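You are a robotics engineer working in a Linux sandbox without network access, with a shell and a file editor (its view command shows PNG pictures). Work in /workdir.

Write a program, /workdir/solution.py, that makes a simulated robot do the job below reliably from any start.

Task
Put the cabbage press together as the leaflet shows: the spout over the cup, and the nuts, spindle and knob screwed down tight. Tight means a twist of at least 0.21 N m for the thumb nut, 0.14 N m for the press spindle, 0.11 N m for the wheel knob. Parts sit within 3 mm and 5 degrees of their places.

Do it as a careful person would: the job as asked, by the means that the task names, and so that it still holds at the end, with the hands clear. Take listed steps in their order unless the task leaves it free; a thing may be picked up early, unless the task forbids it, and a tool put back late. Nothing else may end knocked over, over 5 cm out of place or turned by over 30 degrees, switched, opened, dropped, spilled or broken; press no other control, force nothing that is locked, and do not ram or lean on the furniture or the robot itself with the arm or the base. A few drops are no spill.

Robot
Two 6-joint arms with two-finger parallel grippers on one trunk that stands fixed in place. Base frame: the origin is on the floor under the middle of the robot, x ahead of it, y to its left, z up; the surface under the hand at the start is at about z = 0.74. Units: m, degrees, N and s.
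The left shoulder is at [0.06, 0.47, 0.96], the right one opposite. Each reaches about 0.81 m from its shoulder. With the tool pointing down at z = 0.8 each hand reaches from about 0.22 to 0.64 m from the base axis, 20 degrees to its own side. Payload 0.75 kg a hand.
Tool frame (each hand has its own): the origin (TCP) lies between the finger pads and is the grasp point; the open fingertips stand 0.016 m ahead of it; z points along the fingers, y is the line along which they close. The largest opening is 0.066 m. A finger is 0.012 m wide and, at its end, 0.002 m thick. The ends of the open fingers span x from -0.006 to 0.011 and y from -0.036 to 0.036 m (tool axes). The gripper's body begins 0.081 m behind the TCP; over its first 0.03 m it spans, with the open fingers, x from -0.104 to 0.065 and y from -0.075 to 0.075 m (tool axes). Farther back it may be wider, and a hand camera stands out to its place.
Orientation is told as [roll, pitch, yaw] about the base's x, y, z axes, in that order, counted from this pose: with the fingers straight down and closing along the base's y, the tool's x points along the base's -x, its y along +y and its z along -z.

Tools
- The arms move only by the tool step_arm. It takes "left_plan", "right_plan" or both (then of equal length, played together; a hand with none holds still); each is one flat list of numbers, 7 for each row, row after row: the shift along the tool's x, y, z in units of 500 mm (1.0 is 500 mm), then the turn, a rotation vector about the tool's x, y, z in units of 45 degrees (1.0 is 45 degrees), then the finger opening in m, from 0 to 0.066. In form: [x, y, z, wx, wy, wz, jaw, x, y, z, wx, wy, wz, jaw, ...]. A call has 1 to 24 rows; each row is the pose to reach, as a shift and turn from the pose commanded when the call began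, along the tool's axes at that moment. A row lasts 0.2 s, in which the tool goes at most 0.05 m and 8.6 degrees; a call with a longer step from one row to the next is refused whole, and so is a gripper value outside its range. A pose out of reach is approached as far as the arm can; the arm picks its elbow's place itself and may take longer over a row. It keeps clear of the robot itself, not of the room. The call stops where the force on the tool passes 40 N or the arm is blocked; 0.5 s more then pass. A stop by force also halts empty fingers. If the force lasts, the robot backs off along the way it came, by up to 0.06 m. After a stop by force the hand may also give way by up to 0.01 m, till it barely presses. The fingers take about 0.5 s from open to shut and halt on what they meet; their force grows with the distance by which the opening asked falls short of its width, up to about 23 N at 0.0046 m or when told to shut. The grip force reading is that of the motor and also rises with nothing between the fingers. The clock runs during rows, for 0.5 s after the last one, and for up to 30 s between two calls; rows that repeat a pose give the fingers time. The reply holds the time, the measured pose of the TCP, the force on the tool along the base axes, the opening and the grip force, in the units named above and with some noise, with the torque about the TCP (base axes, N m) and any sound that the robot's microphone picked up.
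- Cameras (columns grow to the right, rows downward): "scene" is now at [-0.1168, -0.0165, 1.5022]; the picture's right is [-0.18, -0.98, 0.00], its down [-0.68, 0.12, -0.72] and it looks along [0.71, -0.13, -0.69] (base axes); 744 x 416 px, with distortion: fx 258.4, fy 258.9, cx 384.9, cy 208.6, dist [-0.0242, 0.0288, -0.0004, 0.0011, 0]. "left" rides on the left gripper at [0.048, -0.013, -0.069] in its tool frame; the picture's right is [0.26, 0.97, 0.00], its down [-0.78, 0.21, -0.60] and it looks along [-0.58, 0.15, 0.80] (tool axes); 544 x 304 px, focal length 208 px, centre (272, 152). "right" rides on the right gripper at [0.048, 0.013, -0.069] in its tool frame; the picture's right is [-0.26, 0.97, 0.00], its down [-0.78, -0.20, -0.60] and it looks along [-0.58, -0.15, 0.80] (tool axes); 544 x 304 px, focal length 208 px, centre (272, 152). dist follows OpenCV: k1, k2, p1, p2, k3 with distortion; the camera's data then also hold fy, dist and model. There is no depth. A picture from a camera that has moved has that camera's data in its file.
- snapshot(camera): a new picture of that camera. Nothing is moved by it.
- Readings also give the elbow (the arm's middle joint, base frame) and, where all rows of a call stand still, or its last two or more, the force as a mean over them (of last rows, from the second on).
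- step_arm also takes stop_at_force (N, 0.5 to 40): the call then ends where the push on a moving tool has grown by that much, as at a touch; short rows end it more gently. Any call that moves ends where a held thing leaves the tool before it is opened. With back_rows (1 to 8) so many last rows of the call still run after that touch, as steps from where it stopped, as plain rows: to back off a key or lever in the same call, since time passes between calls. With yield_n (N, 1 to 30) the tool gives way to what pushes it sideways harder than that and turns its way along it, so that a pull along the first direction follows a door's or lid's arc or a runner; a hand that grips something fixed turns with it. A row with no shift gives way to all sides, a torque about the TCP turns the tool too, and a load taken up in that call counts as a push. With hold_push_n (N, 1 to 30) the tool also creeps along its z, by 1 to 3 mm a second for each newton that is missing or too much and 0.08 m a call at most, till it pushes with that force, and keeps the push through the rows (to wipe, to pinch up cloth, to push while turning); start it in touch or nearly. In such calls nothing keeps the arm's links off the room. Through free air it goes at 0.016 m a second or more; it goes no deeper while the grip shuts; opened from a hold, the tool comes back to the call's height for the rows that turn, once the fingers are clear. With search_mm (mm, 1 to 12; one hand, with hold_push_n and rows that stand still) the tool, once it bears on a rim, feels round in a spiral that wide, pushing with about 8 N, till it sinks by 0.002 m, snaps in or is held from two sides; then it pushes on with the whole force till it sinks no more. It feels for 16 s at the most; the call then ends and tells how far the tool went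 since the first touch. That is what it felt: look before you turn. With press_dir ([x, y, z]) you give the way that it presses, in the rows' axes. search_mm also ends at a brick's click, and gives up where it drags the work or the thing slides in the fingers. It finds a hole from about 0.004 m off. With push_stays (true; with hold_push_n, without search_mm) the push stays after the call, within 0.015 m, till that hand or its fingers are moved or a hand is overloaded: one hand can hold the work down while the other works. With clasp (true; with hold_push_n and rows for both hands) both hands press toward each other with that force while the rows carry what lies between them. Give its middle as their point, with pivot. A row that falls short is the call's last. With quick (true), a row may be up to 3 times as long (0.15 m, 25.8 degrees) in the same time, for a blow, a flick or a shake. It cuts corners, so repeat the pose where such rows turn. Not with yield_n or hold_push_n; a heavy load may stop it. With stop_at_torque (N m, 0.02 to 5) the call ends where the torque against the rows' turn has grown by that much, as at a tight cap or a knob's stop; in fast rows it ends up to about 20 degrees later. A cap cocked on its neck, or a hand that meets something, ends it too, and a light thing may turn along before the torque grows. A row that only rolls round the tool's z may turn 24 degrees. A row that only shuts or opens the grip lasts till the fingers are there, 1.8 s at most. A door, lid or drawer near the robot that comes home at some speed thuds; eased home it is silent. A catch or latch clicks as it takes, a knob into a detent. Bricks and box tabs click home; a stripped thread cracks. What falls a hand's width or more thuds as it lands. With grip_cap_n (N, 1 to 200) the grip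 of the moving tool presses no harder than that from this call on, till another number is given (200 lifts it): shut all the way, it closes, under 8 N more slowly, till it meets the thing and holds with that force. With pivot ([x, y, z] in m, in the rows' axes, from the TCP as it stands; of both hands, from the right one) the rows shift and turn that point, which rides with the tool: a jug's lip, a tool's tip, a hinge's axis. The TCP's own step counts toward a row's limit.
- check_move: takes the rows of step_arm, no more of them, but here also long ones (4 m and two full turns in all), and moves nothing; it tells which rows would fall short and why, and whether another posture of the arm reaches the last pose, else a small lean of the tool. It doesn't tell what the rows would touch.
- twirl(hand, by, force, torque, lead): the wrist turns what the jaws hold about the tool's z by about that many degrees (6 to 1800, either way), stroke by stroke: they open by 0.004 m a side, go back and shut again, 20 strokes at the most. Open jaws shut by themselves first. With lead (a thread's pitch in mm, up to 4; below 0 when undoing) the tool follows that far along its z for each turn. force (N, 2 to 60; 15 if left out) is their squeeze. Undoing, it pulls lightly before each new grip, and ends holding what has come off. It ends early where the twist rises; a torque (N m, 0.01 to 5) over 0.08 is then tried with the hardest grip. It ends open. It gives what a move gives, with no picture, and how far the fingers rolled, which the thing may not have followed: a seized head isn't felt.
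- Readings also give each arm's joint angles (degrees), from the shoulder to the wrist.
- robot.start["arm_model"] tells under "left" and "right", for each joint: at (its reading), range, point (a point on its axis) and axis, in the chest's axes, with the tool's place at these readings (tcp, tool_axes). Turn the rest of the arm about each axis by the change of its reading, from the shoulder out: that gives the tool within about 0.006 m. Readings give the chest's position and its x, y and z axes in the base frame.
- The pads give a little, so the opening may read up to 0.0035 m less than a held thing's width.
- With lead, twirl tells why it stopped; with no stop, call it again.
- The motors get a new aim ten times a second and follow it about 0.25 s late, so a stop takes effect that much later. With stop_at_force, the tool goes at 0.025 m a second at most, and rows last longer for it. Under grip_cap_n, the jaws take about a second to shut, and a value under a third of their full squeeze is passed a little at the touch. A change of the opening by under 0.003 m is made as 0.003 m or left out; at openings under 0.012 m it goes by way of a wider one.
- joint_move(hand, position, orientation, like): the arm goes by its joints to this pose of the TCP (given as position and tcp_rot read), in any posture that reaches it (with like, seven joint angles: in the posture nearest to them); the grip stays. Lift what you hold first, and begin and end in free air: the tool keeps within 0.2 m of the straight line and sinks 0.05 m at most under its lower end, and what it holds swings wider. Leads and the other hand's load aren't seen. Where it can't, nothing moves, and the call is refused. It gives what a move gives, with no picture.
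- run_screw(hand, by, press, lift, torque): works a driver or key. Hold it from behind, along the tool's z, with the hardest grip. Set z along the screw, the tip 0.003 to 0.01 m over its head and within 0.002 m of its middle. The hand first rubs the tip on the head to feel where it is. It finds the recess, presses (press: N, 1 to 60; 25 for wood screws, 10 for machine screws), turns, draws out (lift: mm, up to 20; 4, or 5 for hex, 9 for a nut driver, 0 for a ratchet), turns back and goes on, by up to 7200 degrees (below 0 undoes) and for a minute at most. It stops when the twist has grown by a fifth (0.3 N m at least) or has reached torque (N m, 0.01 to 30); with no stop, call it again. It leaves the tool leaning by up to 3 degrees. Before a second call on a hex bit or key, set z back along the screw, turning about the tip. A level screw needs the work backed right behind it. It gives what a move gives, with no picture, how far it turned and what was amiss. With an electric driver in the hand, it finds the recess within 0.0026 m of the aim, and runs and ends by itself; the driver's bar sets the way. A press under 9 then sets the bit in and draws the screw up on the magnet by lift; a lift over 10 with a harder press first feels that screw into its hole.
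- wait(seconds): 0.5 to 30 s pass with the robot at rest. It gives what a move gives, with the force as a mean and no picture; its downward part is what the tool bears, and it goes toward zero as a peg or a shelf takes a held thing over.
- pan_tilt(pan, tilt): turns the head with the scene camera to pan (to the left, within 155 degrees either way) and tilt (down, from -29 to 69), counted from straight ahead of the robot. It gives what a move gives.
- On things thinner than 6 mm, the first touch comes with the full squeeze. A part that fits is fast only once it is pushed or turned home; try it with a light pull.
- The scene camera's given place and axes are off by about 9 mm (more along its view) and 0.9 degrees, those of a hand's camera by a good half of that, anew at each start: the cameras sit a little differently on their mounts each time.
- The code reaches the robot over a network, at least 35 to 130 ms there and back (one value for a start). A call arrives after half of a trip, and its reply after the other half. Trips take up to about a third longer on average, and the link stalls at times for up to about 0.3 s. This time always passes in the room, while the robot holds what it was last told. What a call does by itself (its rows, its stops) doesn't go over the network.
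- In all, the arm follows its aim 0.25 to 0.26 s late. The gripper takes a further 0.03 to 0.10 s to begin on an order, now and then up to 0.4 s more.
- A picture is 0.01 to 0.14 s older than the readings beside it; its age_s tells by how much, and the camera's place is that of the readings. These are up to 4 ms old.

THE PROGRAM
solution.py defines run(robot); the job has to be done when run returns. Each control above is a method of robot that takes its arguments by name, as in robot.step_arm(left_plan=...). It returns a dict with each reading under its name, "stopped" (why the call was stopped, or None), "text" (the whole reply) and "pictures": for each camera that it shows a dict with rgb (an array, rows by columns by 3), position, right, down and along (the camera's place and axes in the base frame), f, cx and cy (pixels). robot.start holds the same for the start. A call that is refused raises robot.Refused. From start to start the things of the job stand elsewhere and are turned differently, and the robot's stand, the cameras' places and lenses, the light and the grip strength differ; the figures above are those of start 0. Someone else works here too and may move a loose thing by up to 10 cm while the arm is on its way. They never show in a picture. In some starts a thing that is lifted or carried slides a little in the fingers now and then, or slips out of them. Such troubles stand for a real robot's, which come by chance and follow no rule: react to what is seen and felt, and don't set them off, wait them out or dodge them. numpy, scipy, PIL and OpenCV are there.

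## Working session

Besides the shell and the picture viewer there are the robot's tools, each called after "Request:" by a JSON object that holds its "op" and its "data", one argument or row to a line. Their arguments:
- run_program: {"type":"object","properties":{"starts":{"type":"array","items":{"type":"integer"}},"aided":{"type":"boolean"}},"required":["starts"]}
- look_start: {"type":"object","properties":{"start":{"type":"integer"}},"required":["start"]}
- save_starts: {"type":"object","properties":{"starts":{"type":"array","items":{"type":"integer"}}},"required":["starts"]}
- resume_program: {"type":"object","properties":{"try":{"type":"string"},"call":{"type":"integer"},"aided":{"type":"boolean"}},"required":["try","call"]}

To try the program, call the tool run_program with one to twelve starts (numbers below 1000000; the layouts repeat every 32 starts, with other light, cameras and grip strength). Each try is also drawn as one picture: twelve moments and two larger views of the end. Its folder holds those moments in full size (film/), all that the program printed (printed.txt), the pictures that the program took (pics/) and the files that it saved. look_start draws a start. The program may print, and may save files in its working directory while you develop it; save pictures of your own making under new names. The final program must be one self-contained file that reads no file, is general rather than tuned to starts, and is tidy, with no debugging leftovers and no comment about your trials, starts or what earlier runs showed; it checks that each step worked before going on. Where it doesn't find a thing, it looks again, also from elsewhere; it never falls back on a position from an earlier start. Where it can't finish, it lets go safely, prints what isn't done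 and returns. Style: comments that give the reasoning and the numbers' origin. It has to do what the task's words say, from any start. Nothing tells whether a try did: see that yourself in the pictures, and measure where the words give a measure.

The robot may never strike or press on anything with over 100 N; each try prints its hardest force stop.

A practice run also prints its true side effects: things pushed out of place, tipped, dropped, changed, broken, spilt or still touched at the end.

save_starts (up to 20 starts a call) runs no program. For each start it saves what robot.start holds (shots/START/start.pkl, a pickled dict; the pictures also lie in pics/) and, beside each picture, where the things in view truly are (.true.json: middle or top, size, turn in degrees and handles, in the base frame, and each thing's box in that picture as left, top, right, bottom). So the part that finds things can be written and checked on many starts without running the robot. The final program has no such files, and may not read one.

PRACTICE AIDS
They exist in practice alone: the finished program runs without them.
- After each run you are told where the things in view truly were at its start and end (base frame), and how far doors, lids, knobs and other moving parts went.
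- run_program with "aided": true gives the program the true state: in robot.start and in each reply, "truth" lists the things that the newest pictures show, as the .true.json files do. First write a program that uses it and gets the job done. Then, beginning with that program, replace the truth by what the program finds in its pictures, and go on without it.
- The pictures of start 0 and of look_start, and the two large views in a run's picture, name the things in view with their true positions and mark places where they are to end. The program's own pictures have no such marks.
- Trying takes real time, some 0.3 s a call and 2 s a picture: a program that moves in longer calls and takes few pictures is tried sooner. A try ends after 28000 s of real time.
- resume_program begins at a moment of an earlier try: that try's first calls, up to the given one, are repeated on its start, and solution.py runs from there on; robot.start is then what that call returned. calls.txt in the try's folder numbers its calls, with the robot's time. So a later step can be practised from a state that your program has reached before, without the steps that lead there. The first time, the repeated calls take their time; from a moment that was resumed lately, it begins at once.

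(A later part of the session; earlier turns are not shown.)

Request:
{"op": "run_program", "data": {
  "starts": [260,261,262,263,264,265,266,267,268,269,270,271],
  "aided": false
}}

```text
start 260: the program ran to its end; ended at 1226 s after 779 calls; force stops 0; side effects: none; picture: runs/068_start260/film.png
truly, at the start (base frame, m): juice cup middle [0.296, 0.054, 0.753], turned -116.0 degrees; juice pan middle [0.354, 0.288, 0.755], turned -68.0 degrees; slatted press basket middle [0.582, 0.32, 0.771], turned -174.0 degrees; press plunger middle [0.356, -0.138, 0.772], turned -10.0 degrees; column sleeve middle [0.535, -0.154, 0.812], turned -68.0 degrees; column sleeve middle [0.556, -0.205, 0.812], turned -68.0 degrees; cross beam middle [0.46, -0.195, 0.748], turned -91.0 degrees; hand wheel middle [0.335, -0.252, 0.747], turned -91.0 degrees; thumb nut middle [0.309, -0.013, 0.747], turned 164.0 degrees; thumb nut middle [0.271, -0.129, 0.747], turned 134.0 degrees; press spindle middle [0.338, -0.222, 0.759], turned 123.0 degrees; wheel knob middle [0.327, 0.422, 0.751], turned 62.0 degrees; peg board middle [0.558, -0.209, 0.758], turned -68.0 degrees; press base middle [0.469, 0.06, 0.823], turned -90.0 degrees
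truly, at the end (base frame, m): juice cup middle [0.405, 0.063, 0.767], turned -71.0 degrees; juice pan middle [0.474, 0.062, 0.795], turned -91.0 degrees; slatted press basket middle [0.483, 0.062, 0.821], turned -132.0 degrees; press plunger middle [0.485, 0.061, 0.827], turned 63.0 degrees; column sleeve middle [0.486, 0.147, 0.814], turned -91.0 degrees; column sleeve middle [0.482, -0.023, 0.814], turned -75.0 degrees; cross beam middle [0.483, 0.061, 0.883], turned 89.0 degrees; hand wheel middle [0.482, 0.061, 0.924], turned 44.0 degrees; thumb nut middle [0.485, 0.147, 0.898], turned 100.0 degrees; thumb nut middle [0.482, -0.023, 0.898], turned 110.0 degrees; press spindle middle [0.483, 0.061, 0.902], turned -39.0 degrees; wheel knob middle [0.483, 0.061, 0.942], turned 165.0 degrees; purple pot lid middle [0.397, 0.605, 0.755], turned -90.0 degrees; blue pot lid middle [0.31, 0.655, 0.755], turned -90.0 degrees; yellow dip pot middle [0.485, 0.605, 0.762], turned -90.0 degrees; red dip pot middle [0.57, 0.52, 0.762], turned -90.0 degrees
131 s: laying the spindle aside.
175 s: putting the cup in.
218 s: putting the pan in.
253 s: turning the pan home.
276 s: putting the basket in.
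306 s: putting the plunger in.
349 s: laying the nut left aside.
372 s: sliding the base.
404 s: putting the sleeve right in.
438 s: putting the sleeve left in.
487 s: putting the beam in.
549 s: putting the nut left in.
579 s: turning the nut left home.
692 s: putting the nut right in.
728 s: turning the nut right home.
837 s: putting the spindle in.
872 s: turning the spindle home.
969 s: putting the wheel in.
1019 s: putting the knob in.
1052 s: turning the knob home.
1146 s: sliding the base.
1174 s: sliding the base.
All parts are in and screwed down.

start 261: the program ran to its end; ended at 1425 s after 922 calls; force stops 0; side effects: none; picture: runs/068_start261/film.png
truly, at the start (base frame, m): juice cup middle [0.505, 0.445, 0.753], turned -162.0 degrees; juice pan middle [0.456, 0.321, 0.755], turned -74.0 degrees; slatted press basket middle [0.714, 0.435, 0.771], turned 30.0 degrees; press plunger middle [0.404, 0.093, 0.772], turned -77.0 degrees; column sleeve middle [0.657, -0.06, 0.812], turned -95.0 degrees; column sleeve middle [0.652, -0.115, 0.812], turned -95.0 degrees; cross beam middle [0.524, -0.15, 0.748], turned -79.0 degrees; hand wheel middle [0.408, -0.166, 0.747], turned -99.0 degrees; thumb nut middle [0.395, 0.208, 0.747], turned 144.0 degrees; thumb nut middle [0.371, 0.007, 0.747], turned -156.0 degrees; press spindle middle [0.616, -0.232, 0.753], turned -172.0 degrees; wheel knob middle [0.687, 0.301, 0.751], turned 149.0 degrees; press base middle [0.569, 0.11, 0.823], turned -90.0 degrees; peg board middle [0.651, -0.12, 0.758], turned -95.0 degrees
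truly, at the end (base frame, m): juice cup middle [0.503, 0.103, 0.767], turned 21.0 degrees; juice pan middle [0.572, 0.107, 0.795], turned -87.0 degrees; slatted press basket middle [0.582, 0.108, 0.821], turned 2.0 degrees; press plunger middle [0.582, 0.108, 0.827], turned -149.0 degrees; column sleeve middle [0.576, 0.192, 0.814], turned -84.0 degrees; column sleeve middle [0.586, 0.023, 0.814], turned -11.0 degrees; cross beam middle [0.582, 0.108, 0.883], turned -87.0 degrees; hand wheel middle [0.581, 0.108, 0.924], turned 3.0 degrees; thumb nut middle [0.577, 0.193, 0.898], turned -167.0 degrees; thumb nut middle [0.586, 0.023, 0.898], turned 114.0 degrees; press spindle middle [0.582, 0.108, 0.902], turned -132.0 degrees; wheel knob middle [0.582, 0.108, 0.942], turned 108.0 degrees
149 s: putting the cup in.
191 s: putting the pan in.
255 s: turning the pan home.
260 s: putting the basket in.
287 s: putting the plunger in.
319 s: laying the nut right aside.
351 s: laying the beam aside.
373 s: sliding the base.
400 s: laying the wheel aside.
424 s: sliding the base.
448 s: putting the sleeve right in.
461 s: trouble: lifting the sleeve right: stopped in row 4 (right hand): the held thing left the tool; the commanded pose is now the measured one.
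490 s: putting the sleeve right in.
527 s: putting the sleeve left in.
593 s: putting the beam in.
636 s: putting the nut left in.
648 s: trouble: lifting the nut left: stopped in row 4 (left hand): the held thing left the tool; the commanded pose is now the measured one.
674 s: putting the nut left in.
707 s: turning the nut left home.
817 s: putting the nut right in.
850 s: turning the nut right home.
975 s: sliding the base.
1018 s: laying the spindle aside.
1044 s: putting the spindle in.
1080 s: turning the spindle home.
1181 s: putting the wheel in.
1224 s: putting the knob in.
1269 s: turning the knob home.
1363 s: sliding the base.
All parts are in and screwed down.

start 262: the program ran to its end; ended at 1827 s after 1031 calls; force stops 0; side effects: none; picture: runs/068_start262/film.png
truly, at the start (base frame, m): juice cup middle [0.558, 0.266, 0.753], turned -135.0 degrees; juice pan middle [0.43, 0.257, 0.755], turned 6.0 degrees; slatted press basket middle [0.666, 0.41, 0.771], turned -131.0 degrees; press plunger middle [0.414, -0.148, 0.772], turned 75.0 degrees; column sleeve middle [0.704, -0.151, 0.812], turned -99.0 degrees; column sleeve middle [0.695, -0.205, 0.812], turned -99.0 degrees; cross beam middle [0.568, -0.178, 0.748], turned -95.0 degrees; hand wheel middle [0.41, -0.279, 0.747], turned 13.0 degrees; thumb nut middle [0.693, 0.152, 0.747], turned 89.0 degrees; thumb nut middle [0.506, -0.199, 0.747], turned -167.0 degrees; press spindle middle [0.478, -0.29, 0.753], turned -15.0 degrees; wheel knob middle [0.438, 0.486, 0.751], turned 110.0 degrees; press base middle [0.569, 0.06, 0.823], turned -90.0 degrees; peg board middle [0.695, -0.21, 0.758], turned -99.0 degrees
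truly, at the end (base frame, m): juice cup middle [0.503, 0.058, 0.767], turned -120.0 degrees; juice pan middle [0.573, 0.059, 0.795], turned -91.0 degrees; slatted press basket middle [0.582, 0.059, 0.821], turned -143.0 degrees; press plunger middle [0.584, 0.059, 0.827], turned -76.0 degrees; column sleeve middle [0.583, 0.144, 0.814], turned -73.0 degrees; column sleeve middle [0.583, -0.026, 0.814], turned -9.0 degrees; cross beam middle [0.582, 0.059, 0.883], turned -90.0 degrees; hand wheel middle [0.582, 0.059, 0.924], turned -46.0 degrees; thumb nut middle [0.583, 0.143, 0.898], turned -172.0 degrees; thumb nut middle [0.583, -0.027, 0.898], turned -175.0 degrees; press spindle middle [0.582, 0.059, 0.902], turned -84.0 degrees; wheel knob middle [0.582, 0.059, 0.942], turned -116.0 degrees; blue pot lid middle [0.41, 0.655, 0.755], turned -90.0 degrees; purple pot lid middle [0.497, 0.605, 0.755], turned -90.0 degrees
225 s: sliding the base.
265 s: putting the cup in.
304 s: putting the pan in.
344 s: turning the pan home.
349 s: putting the basket in.
380 s: putting the plunger in.
435 s: sliding the base.
475 s: putting the sleeve right in.
517 s: putting the sleeve left in.
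566 s: putting the beam in.
605 s: putting the nut right in.
640 s: turning the nut right home.
755 s: sliding the base.
797 s: sliding the base.
837 s: sliding the base.
876 s: trouble: no way was found to put the nut left in.
927 s: trouble: no way was found to put the nut left in.
968 s: putting the nut left in.
1077 s: trouble: the nut left does not go in.
1115 s: putting the nut left in.
1148 s: turning the nut left home.
1280 s: sliding the base.
1323 s: putting the spindle in.
1369 s: trouble: the spindle does not sit right.
1417 s: putting the spindle in.
1454 s: turning the spindle home.
1544 s: putting the wheel in.
1580 s: putting the knob in.
1623 s: turning the knob home.
1738 s: sliding the base.
1781 s: sliding the base.
All parts are in and screwed down.

start 263: the program ran to its end; ended at 1184 s after 727 calls; force stops 0; side effects: none; picture: runs/068_start263/film.png
truly, at the start (base frame, m): juice cup middle [0.356, 0.288, 0.753], turned 63.0 degrees; juice pan middle [0.335, 0.474, 0.755], turned -17.0 degrees; slatted press basket middle [0.497, 0.325, 0.771], turned 174.0 degrees; press plunger middle [0.276, -0.071, 0.772], turned -90.0 degrees; column sleeve middle [0.506, -0.073, 0.812], turned -83.0 degrees; column sleeve middle [0.513, -0.128, 0.812], turned -83.0 degrees; cross beam middle [0.367, -0.142, 0.748], turned -93.0 degrees; hand wheel middle [0.269, -0.186, 0.747], turned -107.0 degrees; thumb nut middle [0.559, 0.132, 0.747], turned 41.0 degrees; thumb nut middle [0.244, 0.024, 0.747], turned -93.0 degrees; press spindle middle [0.593, -0.195, 0.753], turned 23.0 degrees; wheel knob middle [0.266, 0.339, 0.751], turned 47.0 degrees; press base middle [0.419, 0.11, 0.823], turned -90.0 degrees;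 peg board middle [0.514, -0.133, 0.758], turned -83.0 degrees; press leaflet middle [0.706, 0.134, 0.873], turned -91.0 degrees; red dip pot middle [0.52, 0.57, 0.762], turned -90.0 degrees
truly, at the end (base frame, m): juice cup middle [0.359, 0.098, 0.767], turned 30.0 degrees; juice pan middle [0.428, 0.107, 0.795], turned -84.0 degrees; slatted press basket middle [0.438, 0.108, 0.821], turned 92.0 degrees; press plunger middle [0.439, 0.109, 0.827], turned -52.0 degrees; column sleeve middle [0.427, 0.192, 0.814], turned 166.0 degrees; column sleeve middle [0.448, 0.023, 0.814], turned -104.0 degrees; cross beam middle [0.438, 0.109, 0.883], turned -83.0 degrees; hand wheel middle [0.438, 0.108, 0.924], turned 127.0 degrees; thumb nut middle [0.427, 0.192, 0.898], turned -50.0 degrees; thumb nut middle [0.448, 0.024, 0.898], turned 132.0 degrees; press spindle middle [0.438, 0.109, 0.902], turned 82.0 degrees; wheel knob middle [0.438, 0.109, 0.942], turned 137.0 degrees; purple pot lid middle [0.347, 0.655, 0.755], turned -90.0 degrees; red dip pot middle [0.52, 0.57, 0.762], turned -90.0 degrees; yellow dip pot middle [0.435, 0.655, 0.762], turned -90.0 degrees; blue pot lid middle [0.26, 0.705, 0.755], turned -90.0 degrees
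158 s: putting the cup in.
168 s: trouble: the cup is not where it was.
192 s: putting the cup in.
226 s: putting the pan in.
256 s: turning the pan home.
265 s: putting the basket in.
297 s: putting the plunger in.
326 s: putting the sleeve right in.
366 s: putting the sleeve left in.
410 s: putting the beam in.
462 s: sliding the base.
496 s: putting the nut left in.
524 s: turning the nut left home.
640 s: putting the nut right in.
690 s: turning the nut right home.
795 s: putting the spindle in.
825 s: turning the spindle home.
916 s: putting the wheel in.
956 s: putting the knob in.
990 s: turning the knob home.
1091 s: sliding the base.
1132 s: sliding the base.
All parts are in and screwed down.

start 264: the program ran to its end; ended at 1123 s after 642 calls; force stops 0; side effects: none; picture: runs/068_start264/film.png
truly, at the start (base frame, m): juice cup middle [0.387, 0.176, 0.753], turned -89.0 degrees; juice pan middle [0.334, 0.328, 0.755], turned 175.0 degrees; slatted press basket middle [0.538, 0.34, 0.771], turned 2.0 degrees; press plunger middle [0.402, -0.095, 0.772], turned 112.0 degrees; column sleeve middle [0.649, -0.064, 0.812], turned -126.0 degrees; column sleeve middle [0.617, -0.108, 0.812], turned -126.0 degrees; cross beam middle [0.499, -0.148, 0.748], turned -92.0 degrees; hand wheel middle [0.405, -0.251, 0.747], turned -172.0 degrees; thumb nut middle [0.383, 0.099, 0.747], turned 24.0 degrees; thumb nut middle [0.657, 0.173, 0.747], turned -3.0 degrees; press spindle middle [0.595, -0.023, 0.754], turned 112.0 degrees; wheel knob middle [0.535, 0.419, 0.751], turned 179.0 degrees; press base middle [0.519, 0.11, 0.823], turned -90.0 degrees; peg board middle [0.614, -0.112, 0.758], turned -126.0 degrees
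truly, at the end (base frame, m): juice cup middle [0.455, 0.108, 0.767], turned -57.0 degrees; juice pan middle [0.524, 0.109, 0.795], turned -90.0 degrees; slatted press basket middle [0.532, 0.109, 0.821], turned -71.0 degrees; press plunger middle [0.531, 0.108, 0.827], turned 127.0 degrees; column sleeve middle [0.533, 0.194, 0.814], turned -43.0 degrees; column sleeve middle [0.535, 0.024, 0.814], turned -79.0 degrees; cross beam middle [0.55, -0.101, 0.748], turned 60.0 degrees; hand wheel middle [0.405, -0.251, 0.747], turned -172.0 degrees; thumb nut middle [0.374, 0.28, 0.747], turned 55.0 degrees; thumb nut middle [0.657, 0.173, 0.747], turned -3.0 degrees; press spindle middle [0.577, -0.252, 0.753], turned -154.0 degrees; wheel knob middle [0.535, 0.419, 0.751], turned 179.0 degrees; purple pot lid middle [0.447, 0.655, 0.755], turned -90.0 degrees; blue pot lid middle [0.36, 0.705, 0.755], turned -90.0 degrees
147 s: putting the cup in.
181 s: putting the pan in.
214 s: turning the pan home.
231 s: trouble: the spout does not show where it should.
262 s: putting the pan in.
323 s: turning the pan home.
377 s: putting the basket in.
404 s: putting the plunger in.
439 s: laying the spindle aside.
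465 s: laying the nut right aside.
486 s: putting the sleeve right in.
530 s: sliding the base.
560 s: laying the beam aside.
599 s: sliding the base.
635 s: putting the sleeve left in.
688 s: putting the beam in.
711 s: trouble: lifting the beam: stopped in row 4 (right hand): the held thing left the tool; the commanded pose is now the measured one.
749 s: sliding the base.
786 s: sliding the base.
827 s: sliding the base.
859 s: trouble: no way was found to put the beam in.
895 s: trouble: no way was found to put the beam in.
926 s: trouble: no way was found to put the beam in.
958 s: trouble: no way was found to put the beam in.
988 s: trouble: no way was found to put the beam in.
1021 s: laying the nut right aside.
1040 s: sliding the base.
1075 s: sliding the base.
Not done: the beam is not in; the nut left is not in; the nut right is not in; the spindle is not in; the wheel is not in; the knob is not in.

start 265: the program ran to its end; ended at 1315 s after 877 calls; force stops 0; side effects: none; picture: runs/068_start265/film.png
truly, at the start (base frame, m): juice cup middle [0.435, 0.124, 0.753], turned -89.0 degrees; juice pan middle [0.48, 0.301, 0.755], turned -71.0 degrees; slatted press basket middle [0.654, 0.167, 0.771], turned 55.0 degrees; press plunger middle [0.465, -0.248, 0.772], turned 174.0 degrees; column sleeve middle [0.669, -0.238, 0.812], turned -107.0 degrees; column sleeve middle [0.652, -0.29, 0.812], turned -107.0 degrees; cross beam middle [0.555, -0.285, 0.748], turned -85.0 degrees; hand wheel middle [0.419, -0.382, 0.747], turned -138.0 degrees; thumb nut middle [0.421, -0.098, 0.747], turned -84.0 degrees; thumb nut middle [0.42, -0.04, 0.747], turned 30.0 degrees; press spindle middle [0.649, -0.415, 0.754], turned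 -68.0 degrees; wheel knob middle [0.656, 0.277, 0.751], turned 77.0 degrees; peg board middle [0.651, -0.295, 0.758], turned -107.0 degrees; press base middle [0.569, -0.04, 0.823], turned -90.0 degrees
truly, at the end (base frame, m): juice cup middle [0.501, -0.042, 0.767], turned -106.0 degrees; juice pan middle [0.571, -0.042, 0.795], turned -89.0 degrees; slatted press basket middle [0.579, -0.043, 0.821], turned 38.0 degrees; press plunger middle [0.581, -0.042, 0.827], turned -157.0 degrees; column sleeve middle [0.581, 0.043, 0.814], turned -148.0 degrees; column sleeve middle [0.581, -0.127, 0.814], turned -135.0 degrees; cross beam middle [0.581, -0.042, 0.883], turned -90.0 degrees; hand wheel middle [0.58, -0.042, 0.924], turned -165.0 degrees; thumb nut middle [0.58, -0.127, 0.898], turned 91.0 degrees; thumb nut middle [0.581, 0.043, 0.898], turned -137.0 degrees; press spindle middle [0.581, -0.042, 0.902], turned -2.0 degrees; wheel knob middle [0.581, -0.042, 0.942], turned 122.0 degrees; blue pot lid middle [0.41, 0.555, 0.755], turned -90.0 degrees; purple pot lid middle [0.497, 0.505, 0.755], turned -90.0 degrees; green pot lid middle [0.41, 0.64, 0.755], turned -90.0 degrees; red pot lid middle [0.497, 0.59, 0.755], turned -90.0 degrees
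151 s: laying the nut left aside.
184 s: laying the nut right aside.
211 s: sliding the base.
246 s: putting the cup in.
280 s: putting the pan in.
318 s: turning the pan home.
348 s: putting the basket in.
382 s: putting the plunger in.
415 s: sliding the base.
450 s: putting the sleeve right in.
496 s: putting the sleeve left in.
538 s: putting the beam in.
601 s: putting the nut left in.
639 s: turning the nut left home.
756 s: putting the nut right in.
789 s: turning the nut right home.
909 s: putting the spindle in.
952 s: turning the spindle home.
1047 s: putting the wheel in.
1073 s: laying the knob aside.
1096 s: putting the knob in.
1123 s: turning the knob home.
1226 s: sliding the base.
1262 s: sliding the base.
All parts are in and screwed down.

start 266: the program ran to its end; ended at 1423 s after 831 calls; force stops 0; side effects: none; picture: runs/068_start266/film.png
truly, at the start (base frame, m): juice cup middle [0.373, 0.158, 0.753], turned -159.0 degrees; juice pan middle [0.413, 0.306, 0.755], turned -174.0 degrees; slatted press basket middle [0.573, 0.197, 0.771], turned -82.0 degrees; press plunger middle [0.379, -0.185, 0.772], turned -91.0 degrees; column sleeve middle [0.605, -0.187, 0.812], turned -89.0 degrees; column sleeve middle [0.606, -0.242, 0.812], turned -89.0 degrees; cross beam middle [0.525, -0.247, 0.748], turned -94.0 degrees; hand wheel middle [0.401, -0.313, 0.747], turned -54.0 degrees; thumb nut middle [0.378, -0.005, 0.747], turned -65.0 degrees; thumb nut middle [0.332, -0.093, 0.747], turned 94.0 degrees; press spindle middle [0.327, -0.064, 0.754], turned 98.0 degrees; wheel knob middle [0.514, 0.341, 0.751], turned 125.0 degrees; press base middle [0.519, 0.01, 0.823], turned -90.0 degrees; peg board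 middle [0.606, -0.247, 0.758], turned -89.0 degrees
truly, at the end (base frame, m): juice cup middle [0.455, -0.003, 0.767], turned 84.0 degrees; juice pan middle [0.523, 0.0, 0.795], turned -88.0 degrees; slatted press basket middle [0.533, 0.0, 0.821], turned -152.0 degrees; press plunger middle [0.535, 0.001, 0.827], turned 30.0 degrees; column sleeve middle [0.529, 0.086, 0.814], turned -20.0 degrees; column sleeve middle [0.537, -0.085, 0.814], turned -87.0 degrees; cross beam middle [0.533, 0.001, 0.883], turned -87.0 degrees; hand wheel middle [0.532, 0.001, 0.924], turned -138.0 degrees; thumb nut middle [0.529, 0.085, 0.898], turned -7.0 degrees; thumb nut middle [0.537, -0.085, 0.898], turned 173.0 degrees; press spindle middle [0.533, 0.001, 0.902], turned 125.0 degrees; wheel knob middle [0.533, 0.001, 0.942], turned -163.0 degrees; blue pot lid middle [0.36, 0.605, 0.755], turned -90.0 degrees; purple pot lid middle [0.447, 0.555, 0.755], turned -90.0 degrees; yellow dip pot middle [0.535, 0.555, 0.762], turned -90.0 degrees; red pot lid middle [0.447, 0.64, 0.755], turned -90.0 degrees
124 s: laying the spindle aside.
174 s: laying the nut left aside.
207 s: sliding the base.
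251 s: putting the cup in.
306 s: putting the pan in.
352 s: turning the pan home.
412 s: putting the basket in.
473 s: putting the plunger in.
523 s: putting the sleeve right in.
563 s: putting the sleeve left in.
577 s: trouble: the sleeve left lies badly in the hand.
618 s: putting the sleeve left in.
670 s: putting the beam in.
706 s: putting the nut right in.
736 s: turning the nut right home.
847 s: sliding the base.
886 s: putting the nut left in.
919 s: turning the nut left home.
1030 s: putting the spindle in.
1084 s: turning the spindle home.
1185 s: putting the wheel in.
1216 s: putting the knob in.
1253 s: turning the knob home.
1357 s: sliding the base.
All parts are in and screwed down.

start 267: the program ran to its end; ended at 1549 s after 932 calls; force stops 0; side effects: none; picture: runs/068_start267/film.png
truly, at the start (base frame, m): juice cup middle [0.372, 0.115, 0.753], turned 5.0 degrees; juice pan middle [0.401, 0.311, 0.755], turned -65.0 degrees; slatted press basket middle [0.573, 0.346, 0.771], turned 94.0 degrees; press plunger middle [0.382, -0.097, 0.772], turned -84.0 degrees; column sleeve middle [0.619, -0.083, 0.812], turned -89.0 degrees; column sleeve middle [0.62, -0.138, 0.812], turned -89.0 degrees; cross beam middle [0.498, -0.146, 0.748], turned -79.0 degrees; hand wheel middle [0.4, -0.211, 0.747], turned -92.0 degrees; thumb nut middle [0.395, -0.016, 0.747], turned 150.0 degrees; thumb nut middle [0.343, 0.052, 0.747], turned 104.0 degrees; press spindle middle [0.707, -0.194, 0.754], turned -110.0 degrees; wheel knob middle [0.362, 0.192, 0.751], turned -125.0 degrees; press base middle [0.519, 0.11, 0.823], turned -90.0 degrees; press leaflet middle [0.772, 0.198, 0.873], turned -82.0 degrees
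truly, at the end (base frame, m): juice cup middle [0.452, 0.096, 0.767], turned 72.0 degrees; juice pan middle [0.522, 0.102, 0.795], turned -85.0 degrees; slatted press basket middle [0.531, 0.102, 0.821], turned 178.0 degrees; press plunger middle [0.531, 0.102, 0.827], turned -63.0 degrees; column sleeve middle [0.524, 0.187, 0.814], turned -65.0 degrees; column sleeve middle [0.539, 0.018, 0.814], turned 10.0 degrees; cross beam middle [0.532, 0.103, 0.883], turned 95.0 degrees; hand wheel middle [0.531, 0.103, 0.924], turned 155.0 degrees; thumb nut middle [0.538, 0.018, 0.898], turned -139.0 degrees; thumb nut middle [0.525, 0.188, 0.898], turned 26.0 degrees; press spindle middle [0.532, 0.103, 0.902], turned -101.0 degrees; wheel knob middle [0.532, 0.103, 0.942], turned -72.0 degrees; purple pot lid middle [0.447, 0.655, 0.755], turned -90.0 degrees; blue pot lid middle [0.36, 0.705, 0.755], turned -90.0 degrees
150 s: putting the cup in.
189 s: putting the pan in.
221 s: turning the pan home.
246 s: putting the basket in.
277 s: putting the plunger in.
313 s: laying the nut left aside.
335 s: laying the beam aside.
357 s: laying the nut right aside.
375 s: sliding the base.
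411 s: putting the sleeve right in.
452 s: putting the sleeve left in.
505 s: putting the beam in.
572 s: trouble: the beam does not go all the way down.
600 s: putting the beam in.
669 s: putting the nut left in.
696 s: turning the nut left home.
821 s: putting the nut right in.
862 s: turning the nut right home.
980 s: sliding the base.
1015 s: sliding the base.
1051 s: laying the knob aside.
1079 s: sliding the base.
1104 s: trouble: no way was found to put the spindle in.
1138 s: laying the spindle aside.
1179 s: putting the spindle in.
1220 s: turning the spindle home.
1315 s: putting the wheel in.
1355 s: putting the knob in.
1391 s: turning the knob home.
1489 s: sliding the base.
All parts are in and screwed down.

start 268: the program ran to its end; ended at 1248 s after 809 calls; force stops 0; side effects: none; picture: runs/068_start268/film.png
truly, at the start (base frame, m): juice cup middle [0.381, 0.105, 0.753], turned 119.0 degrees; juice pan middle [0.456, 0.335, 0.755], turned -89.0 degrees; slatted press basket middle [0.626, 0.316, 0.771], turned 12.0 degrees; press plunger middle [0.424, -0.072, 0.772], turned -110.0 degrees; column sleeve middle [0.615, -0.09, 0.812], turned -90.0 degrees; column sleeve middle [0.615, -0.145, 0.812], turned -90.0 degrees; cross beam middle [0.542, -0.148, 0.748], turned -96.0 degrees; hand wheel middle [0.435, -0.212, 0.747], turned -165.0 degrees; thumb nut middle [0.32, -0.199, 0.747], turned -21.0 degrees; thumb nut middle [0.372, 0.037, 0.747], turned 160.0 degrees; press spindle middle [0.672, -0.194, 0.756], turned 8.0 degrees; wheel knob middle [0.438, 0.544, 0.751], turned -128.0 degrees; peg board middle [0.615, -0.15, 0.758], turned -90.0 degrees; press base middle [0.519, 0.11, 0.823], turned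 -90.0 degrees
truly, at the end (base frame, m): juice cup middle [0.452, 0.117, 0.767], turned 148.0 degrees; juice pan middle [0.521, 0.115, 0.795], turned -91.0 degrees; slatted press basket middle [0.53, 0.115, 0.821], turned 14.0 degrees; press plunger middle [0.532, 0.115, 0.827], turned -106.0 degrees; column sleeve middle [0.533, 0.2, 0.814], turned -119.0 degrees; column sleeve middle [0.528, 0.03, 0.814], turned -73.0 degrees; cross beam middle [0.53, 0.114, 0.883], turned -92.0 degrees; hand wheel middle [0.529, 0.114, 0.924], turned 90.0 degrees; thumb nut middle [0.528, 0.03, 0.898], turned -55.0 degrees; thumb nut middle [0.533, 0.2, 0.898], turned 91.0 degrees; press spindle middle [0.53, 0.114, 0.902], turned -75.0 degrees; wheel knob middle [0.53, 0.114, 0.942], turned -70.0 degrees; purple pot lid middle [0.447, 0.655, 0.755], turned -90.0 degrees; blue pot lid middle [0.36, 0.705, 0.755], turned -90.0 degrees
157 s: putting the cup in.
191 s: putting the pan in.
222 s: turning the pan home.
251 s: putting the basket in.
277 s: putting the plunger in.
312 s: laying the nut left aside.
332 s: sliding the base.
364 s: putting the sleeve right in.
399 s: putting the sleeve left in.
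467 s: putting the beam in.
515 s: putting the nut left in.
546 s: turning the nut left home.
656 s: putting the nut right in.
686 s: turning the nut right home.
824 s: laying the spindle aside.
849 s: putting the spindle in.
894 s: turning the spindle home.
984 s: putting the wheel in.
1024 s: putting the knob in.
1077 s: turning the knob home.
1167 s: sliding the base.
1198 s: sliding the base.
All parts are in and screwed down.

start 269: the program ran to its end; ended at 1259 s after 754 calls; force stops 0; side effects: none; picture: runs/068_start269/film.png
truly, at the start (base frame, m): juice cup middle [0.324, 0.163, 0.753], turned 47.0 degrees; juice pan middle [0.325, 0.408, 0.755], turned 169.0 degrees; slatted press basket middle [0.539, 0.392, 0.771], turned -90.0 degrees; press plunger middle [0.317, -0.015, 0.772], turned 2.0 degrees; column sleeve middle [0.604, -0.05, 0.812], turned -97.0 degrees; column sleeve middle [0.598, -0.105, 0.812], turned -97.0 degrees; cross beam middle [0.422, -0.15, 0.748], turned -90.0 degrees; hand wheel middle [0.328, -0.184, 0.747], turned -108.0 degrees; thumb nut middle [0.378, 0.266, 0.747], turned 83.0 degrees; thumb nut middle [0.478, -0.165, 0.747], turned -165.0 degrees; press spindle middle [0.515, -0.261, 0.754], turned -105.0 degrees; wheel knob middle [0.479, 0.493, 0.751], turned 57.0 degrees; press base middle [0.469, 0.11, 0.823], turned -90.0 degrees; peg board middle [0.597, -0.11, 0.758], turned -97.0 degrees
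truly, at the end (base frame, m): juice cup middle [0.405, 0.107, 0.767], turned 63.0 degrees; juice pan middle [0.473, 0.107, 0.795], turned -91.0 degrees; slatted press basket middle [0.483, 0.107, 0.821], turned -165.0 degrees; press plunger middle [0.484, 0.107, 0.827], turned 17.0 degrees; column sleeve middle [0.484, 0.191, 0.814], turned -115.0 degrees; column sleeve middle [0.482, 0.022, 0.814], turned -102.0 degrees; cross beam middle [0.483, 0.107, 0.883], turned 90.0 degrees; hand wheel middle [0.482, 0.106, 0.924], turned 136.0 degrees; thumb nut middle [0.484, 0.192, 0.898], turned 31.0 degrees; thumb nut middle [0.482, 0.022, 0.898], turned -130.0 degrees; press spindle middle [0.483, 0.107, 0.902], turned 178.0 degrees; wheel knob middle [0.483, 0.107, 0.942], turned 12.0 degrees; purple pot lid middle [0.397, 0.655, 0.755], turned -90.0 degrees; blue pot lid middle [0.31, 0.705, 0.755], turned -90.0 degrees; yellow dip pot middle [0.485, 0.655, 0.762], turned -90.0 degrees; red dip pot middle [0.57, 0.57, 0.762], turned -90.0 degrees
180 s: putting the cup in.
206 s: putting the pan in.
260 s: turning the pan home.
287 s: putting the basket in.
322 s: putting the plunger in.
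352 s: sliding the base.
382 s: putting the sleeve right in.
485 s: putting the sleeve left in.
556 s: putting the beam in.
621 s: putting the nut left in.
650 s: turning the nut left home.
763 s: putting the nut right in.
798 s: turning the nut right home.
912 s: putting the spindle in.
948 s: turning the spindle home.
1042 s: putting the wheel in.
1080 s: putting the knob in.
1110 s: turning the knob home.
1200 s: sliding the base.
All parts are in and screwed down.

start 270: the program ran to its end; ended at 1246 s after 745 calls; force stops 0; side effects: none; picture: runs/068_start270/film.png
truly, at the start (base frame, m): juice cup middle [0.313, 0.199, 0.753], turned -102.0 degrees; juice pan middle [0.356, 0.321, 0.755], turned 3.0 degrees; slatted press basket middle [0.558, 0.307, 0.771], turned 52.0 degrees; press plunger middle [0.319, -0.117, 0.772], turned -30.0 degrees; column sleeve middle [0.578, -0.108, 0.812], turned -91.0 degrees; column sleeve middle [0.576, -0.163, 0.812], turned -91.0 degrees; cross beam middle [0.512, -0.173, 0.748], turned -89.0 degrees; hand wheel middle [0.387, -0.245, 0.747], turned -101.0 degrees; thumb nut middle [0.295, -0.222, 0.747], turned 55.0 degrees; thumb nut middle [0.263, 0.019, 0.747], turned 86.0 degrees; press spindle middle [0.372, -0.263, 0.761], turned 30.0 degrees; wheel knob middle [0.483, 0.418, 0.751], turned -54.0 degrees; press base middle [0.469, 0.06, 0.823], turned -90.0 degrees; peg board middle [0.576, -0.168, 0.758], turned -91.0 degrees
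truly, at the end (base frame, m): juice cup middle [0.407, 0.049, 0.767], turned -69.0 degrees; juice pan middle [0.476, 0.054, 0.795], turned -85.0 degrees; slatted press basket middle [0.485, 0.055, 0.821], turned 102.0 degrees; press plunger middle [0.486, 0.055, 0.827], turned -10.0 degrees; column sleeve middle [0.48, 0.14, 0.814], turned 25.0 degrees; column sleeve middle [0.492, -0.03, 0.814], turned -73.0 degrees; cross beam middle [0.486, 0.055, 0.883], turned 94.0 degrees; hand wheel middle [0.486, 0.055, 0.924], turned 169.0 degrees; thumb nut middle [0.492, -0.03, 0.898], turned 100.0 degrees; thumb nut middle [0.479, 0.14, 0.898], turned 84.0 degrees; press spindle middle [0.486, 0.055, 0.902], turned -101.0 degrees; wheel knob middle [0.486, 0.055, 0.942], turned -39.0 degrees; purple pot lid middle [0.397, 0.605, 0.755], turned -90.0 degrees; blue pot lid middle [0.31, 0.655, 0.755], turned -90.0 degrees; yellow dip pot middle [0.485, 0.605, 0.762], turned -90.0 degrees; red dip pot middle [0.57, 0.52, 0.762], turned -90.0 degrees
155 s: laying the spindle aside.
207 s: putting the cup in.
249 s: putting the pan in.
261 s: trouble: the pan is not where it was.
291 s: putting the pan in.
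338 s: turning the pan home.
344 s: putting the basket in.
375 s: putting the plunger in.
411 s: laying the nut left aside.
431 s: sliding the base.
463 s: putting the sleeve right in.
502 s: putting the sleeve left in.
554 s: putting the beam in.
599 s: putting the nut left in.
628 s: turning the nut left home.
737 s: putting the nut right in.
771 s: turning the nut right home.
865 s: putting the spindle in.
916 s: turning the spindle home.
1004 s: putting the wheel in.
1047 s: putting the knob in.
1081 s: turning the knob home.
1190 s: sliding the base.
All parts are in and screwed down.

start 271: the program ran to its end; ended at 1318 s after 785 calls; force stops 0; side effects: none; picture: runs/068_start271/film.png
truly, at the start (base frame, m): juice cup middle [0.298, 0.052, 0.753], turned 64.0 degrees; juice pan middle [0.393, 0.332, 0.755], turned 91.0 degrees; slatted press basket middle [0.543, 0.364, 0.771], turned 18.0 degrees; press plunger middle [0.367, -0.109, 0.772], turned -85.0 degrees; column sleeve middle [0.57, -0.115, 0.812], turned -90.0 degrees; column sleeve middle [0.57, -0.17, 0.812], turned -90.0 degrees; cross beam middle [0.46, -0.185, 0.748], turned -90.0 degrees; hand wheel middle [0.37, -0.269, 0.747], turned -9.0 degrees; thumb nut middle [0.281, -0.145, 0.747], turned 47.0 degrees; thumb nut middle [0.515, 0.239, 0.747], turned 102.0 degrees; press spindle middle [0.512, -0.078, 0.754], turned -133.0 degrees; wheel knob middle [0.626, 0.269, 0.751], turned 97.0 degrees; press base middle [0.469, 0.06, 0.823], turned -90.0 degrees; peg board middle [0.57, -0.175, 0.758], turned -90.0 degrees
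truly, at the end (base frame, m): juice cup middle [0.408, 0.062, 0.767], turned 126.0 degrees; juice pan middle [0.476, 0.062, 0.795], turned -91.0 degrees; slatted press basket middle [0.486, 0.062, 0.821], turned 109.0 degrees; press plunger middle [0.487, 0.062, 0.827], turned -69.0 degrees; column sleeve middle [0.486, 0.148, 0.814], turned 5.0 degrees; column sleeve middle [0.485, -0.023, 0.814], turned -91.0 degrees; cross beam middle [0.485, 0.061, 0.883], turned 90.0 degrees; hand wheel middle [0.485, 0.061, 0.924], turned -121.0 degrees; thumb nut middle [0.486, -0.023, 0.898], turned 27.0 degrees; thumb nut middle [0.486, 0.147, 0.898], turned 13.0 degrees; press spindle middle [0.485, 0.061, 0.902], turned 35.0 degrees; wheel knob middle [0.486, 0.061, 0.942], turned 51.0 degrees; purple pot lid middle [0.397, 0.605, 0.755], turned -90.0 degrees; blue pot lid middle [0.31, 0.655, 0.755], turned -90.0 degrees; yellow dip pot middle [0.485, 0.605, 0.762], turned -90.0 degrees; red dip pot middle [0.57, 0.52, 0.762], turned -90.0 degrees
218 s: putting the cup in.
251 s: putting the pan in.
316 s: turning the pan home.
349 s: putting the basket in.
392 s: putting the plunger in.
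437 s: sliding the base.
470 s: putting the sleeve right in.
508 s: putting the sleeve left in.
561 s: putting the beam in.
610 s: putting the nut left in.
644 s: turning the nut left home.
750 s: putting the nut right in.
785 s: turning the nut right home.
893 s: laying the spindle aside.
930 s: putting the spindle in.
979 s: turning the spindle home.
1075 s: putting the wheel in.
1114 s: putting the knob in.
1163 s: turning the knob home.
1260 s: sliding the base.
All parts are in and screwed down.
```

```bash
cd /workdir; ls runs/068_start264; grep -n "" runs/068_start264/calls.txt | sed -n '395,470p' | cut -c1-150
```

```text
calls.txt
film
film.png
pics
printed.txt
solution.py
395:395 648.8 s step_arm
396:396 648.9 s snapshot
397:397 654.7 s step_arm
398:398 655.5 s step_arm
399:399 659.2 s step_arm
400:400 664.1 s step_arm
401:401 664.2 s snapshot
402:402 664.4 s snapshot
403:403 666.2 s step_arm
404:404 666.3 s snapshot
405:405 666.5 s snapshot
406:406 668.1 s step_arm
407:407 668.9 s step_arm
408:408 669.7 s step_arm
409:409 671.2 s step_arm
410:410 674.4 s step_arm
411:411 674.5 s snapshot
412:412 674.7 s snapshot
413:413 677.1 s step_arm
414:414 678.8 s step_arm
415:415 680.4 s step_arm
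416:416 682.1 s step_arm
417:417 683.6 s step_arm
418:418 683.7 s snapshot
419:419 684.1 s snapshot
420:420 685.5 s step_arm
421:421 686.6 s step_arm
422:422 688.2 s step_arm
423:423 688.3 s snapshot
424:424 688.7 s snapshot
425:425 695.4 s step_arm
426:426 700.8 s step_arm
427:427 703.7 s step_arm
428:428 703.8 s snapshot
429:429 704.9 s step_arm
430:430 705.7 s step_arm
431:431 705.8 s snapshot
432:432 706.9 s step_arm
433:433 707.7 s step_arm
434:434 707.8 s snapshot
435:435 709.4 s step_arm
436:436 711.3 s step_arm
437:437 712.2 s step_arm
438:438 714.0 s step_arm
439:439 714.8 s step_arm
440:440 715.8 s step_arm
441:441 717.6 s step_arm
442:442 722.5 s step_arm
443:443 723.5 s step_arm
444:444 724.4 s joint_move
445:445 729.8 s step_arm
446:446 731.6 s step_arm
447:447 732.9 s step_arm
448:448 733.0 s snapshot
449:449 736.7 s step_arm
450:450 736.9 s snapshot
451:451 745.7 s step_arm
452:452 748.7 s step_arm
453:453 748.8 s snapshot
454:454 763.0 s step_arm
455:455 764.2 s step_arm
456:456 764.4 s snapshot
457:457 767.7 s step_arm
458:458 767.8 s snapshot
459:459 769.5 s step_arm
460:460 771.0 s step_arm
461:461 772.4 s step_arm
462:462 774.6 s step_arm
463:463 776.1 s step_arm
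464:464 777.7 s step_arm
465:465 779.1 s step_arm
466:466 780.5 s step_arm
467:467 781.6 s step_arm
468:468 782.6 s step_arm
469:469 784.0 s step_arm
470:470 785.5 s step_arm
```

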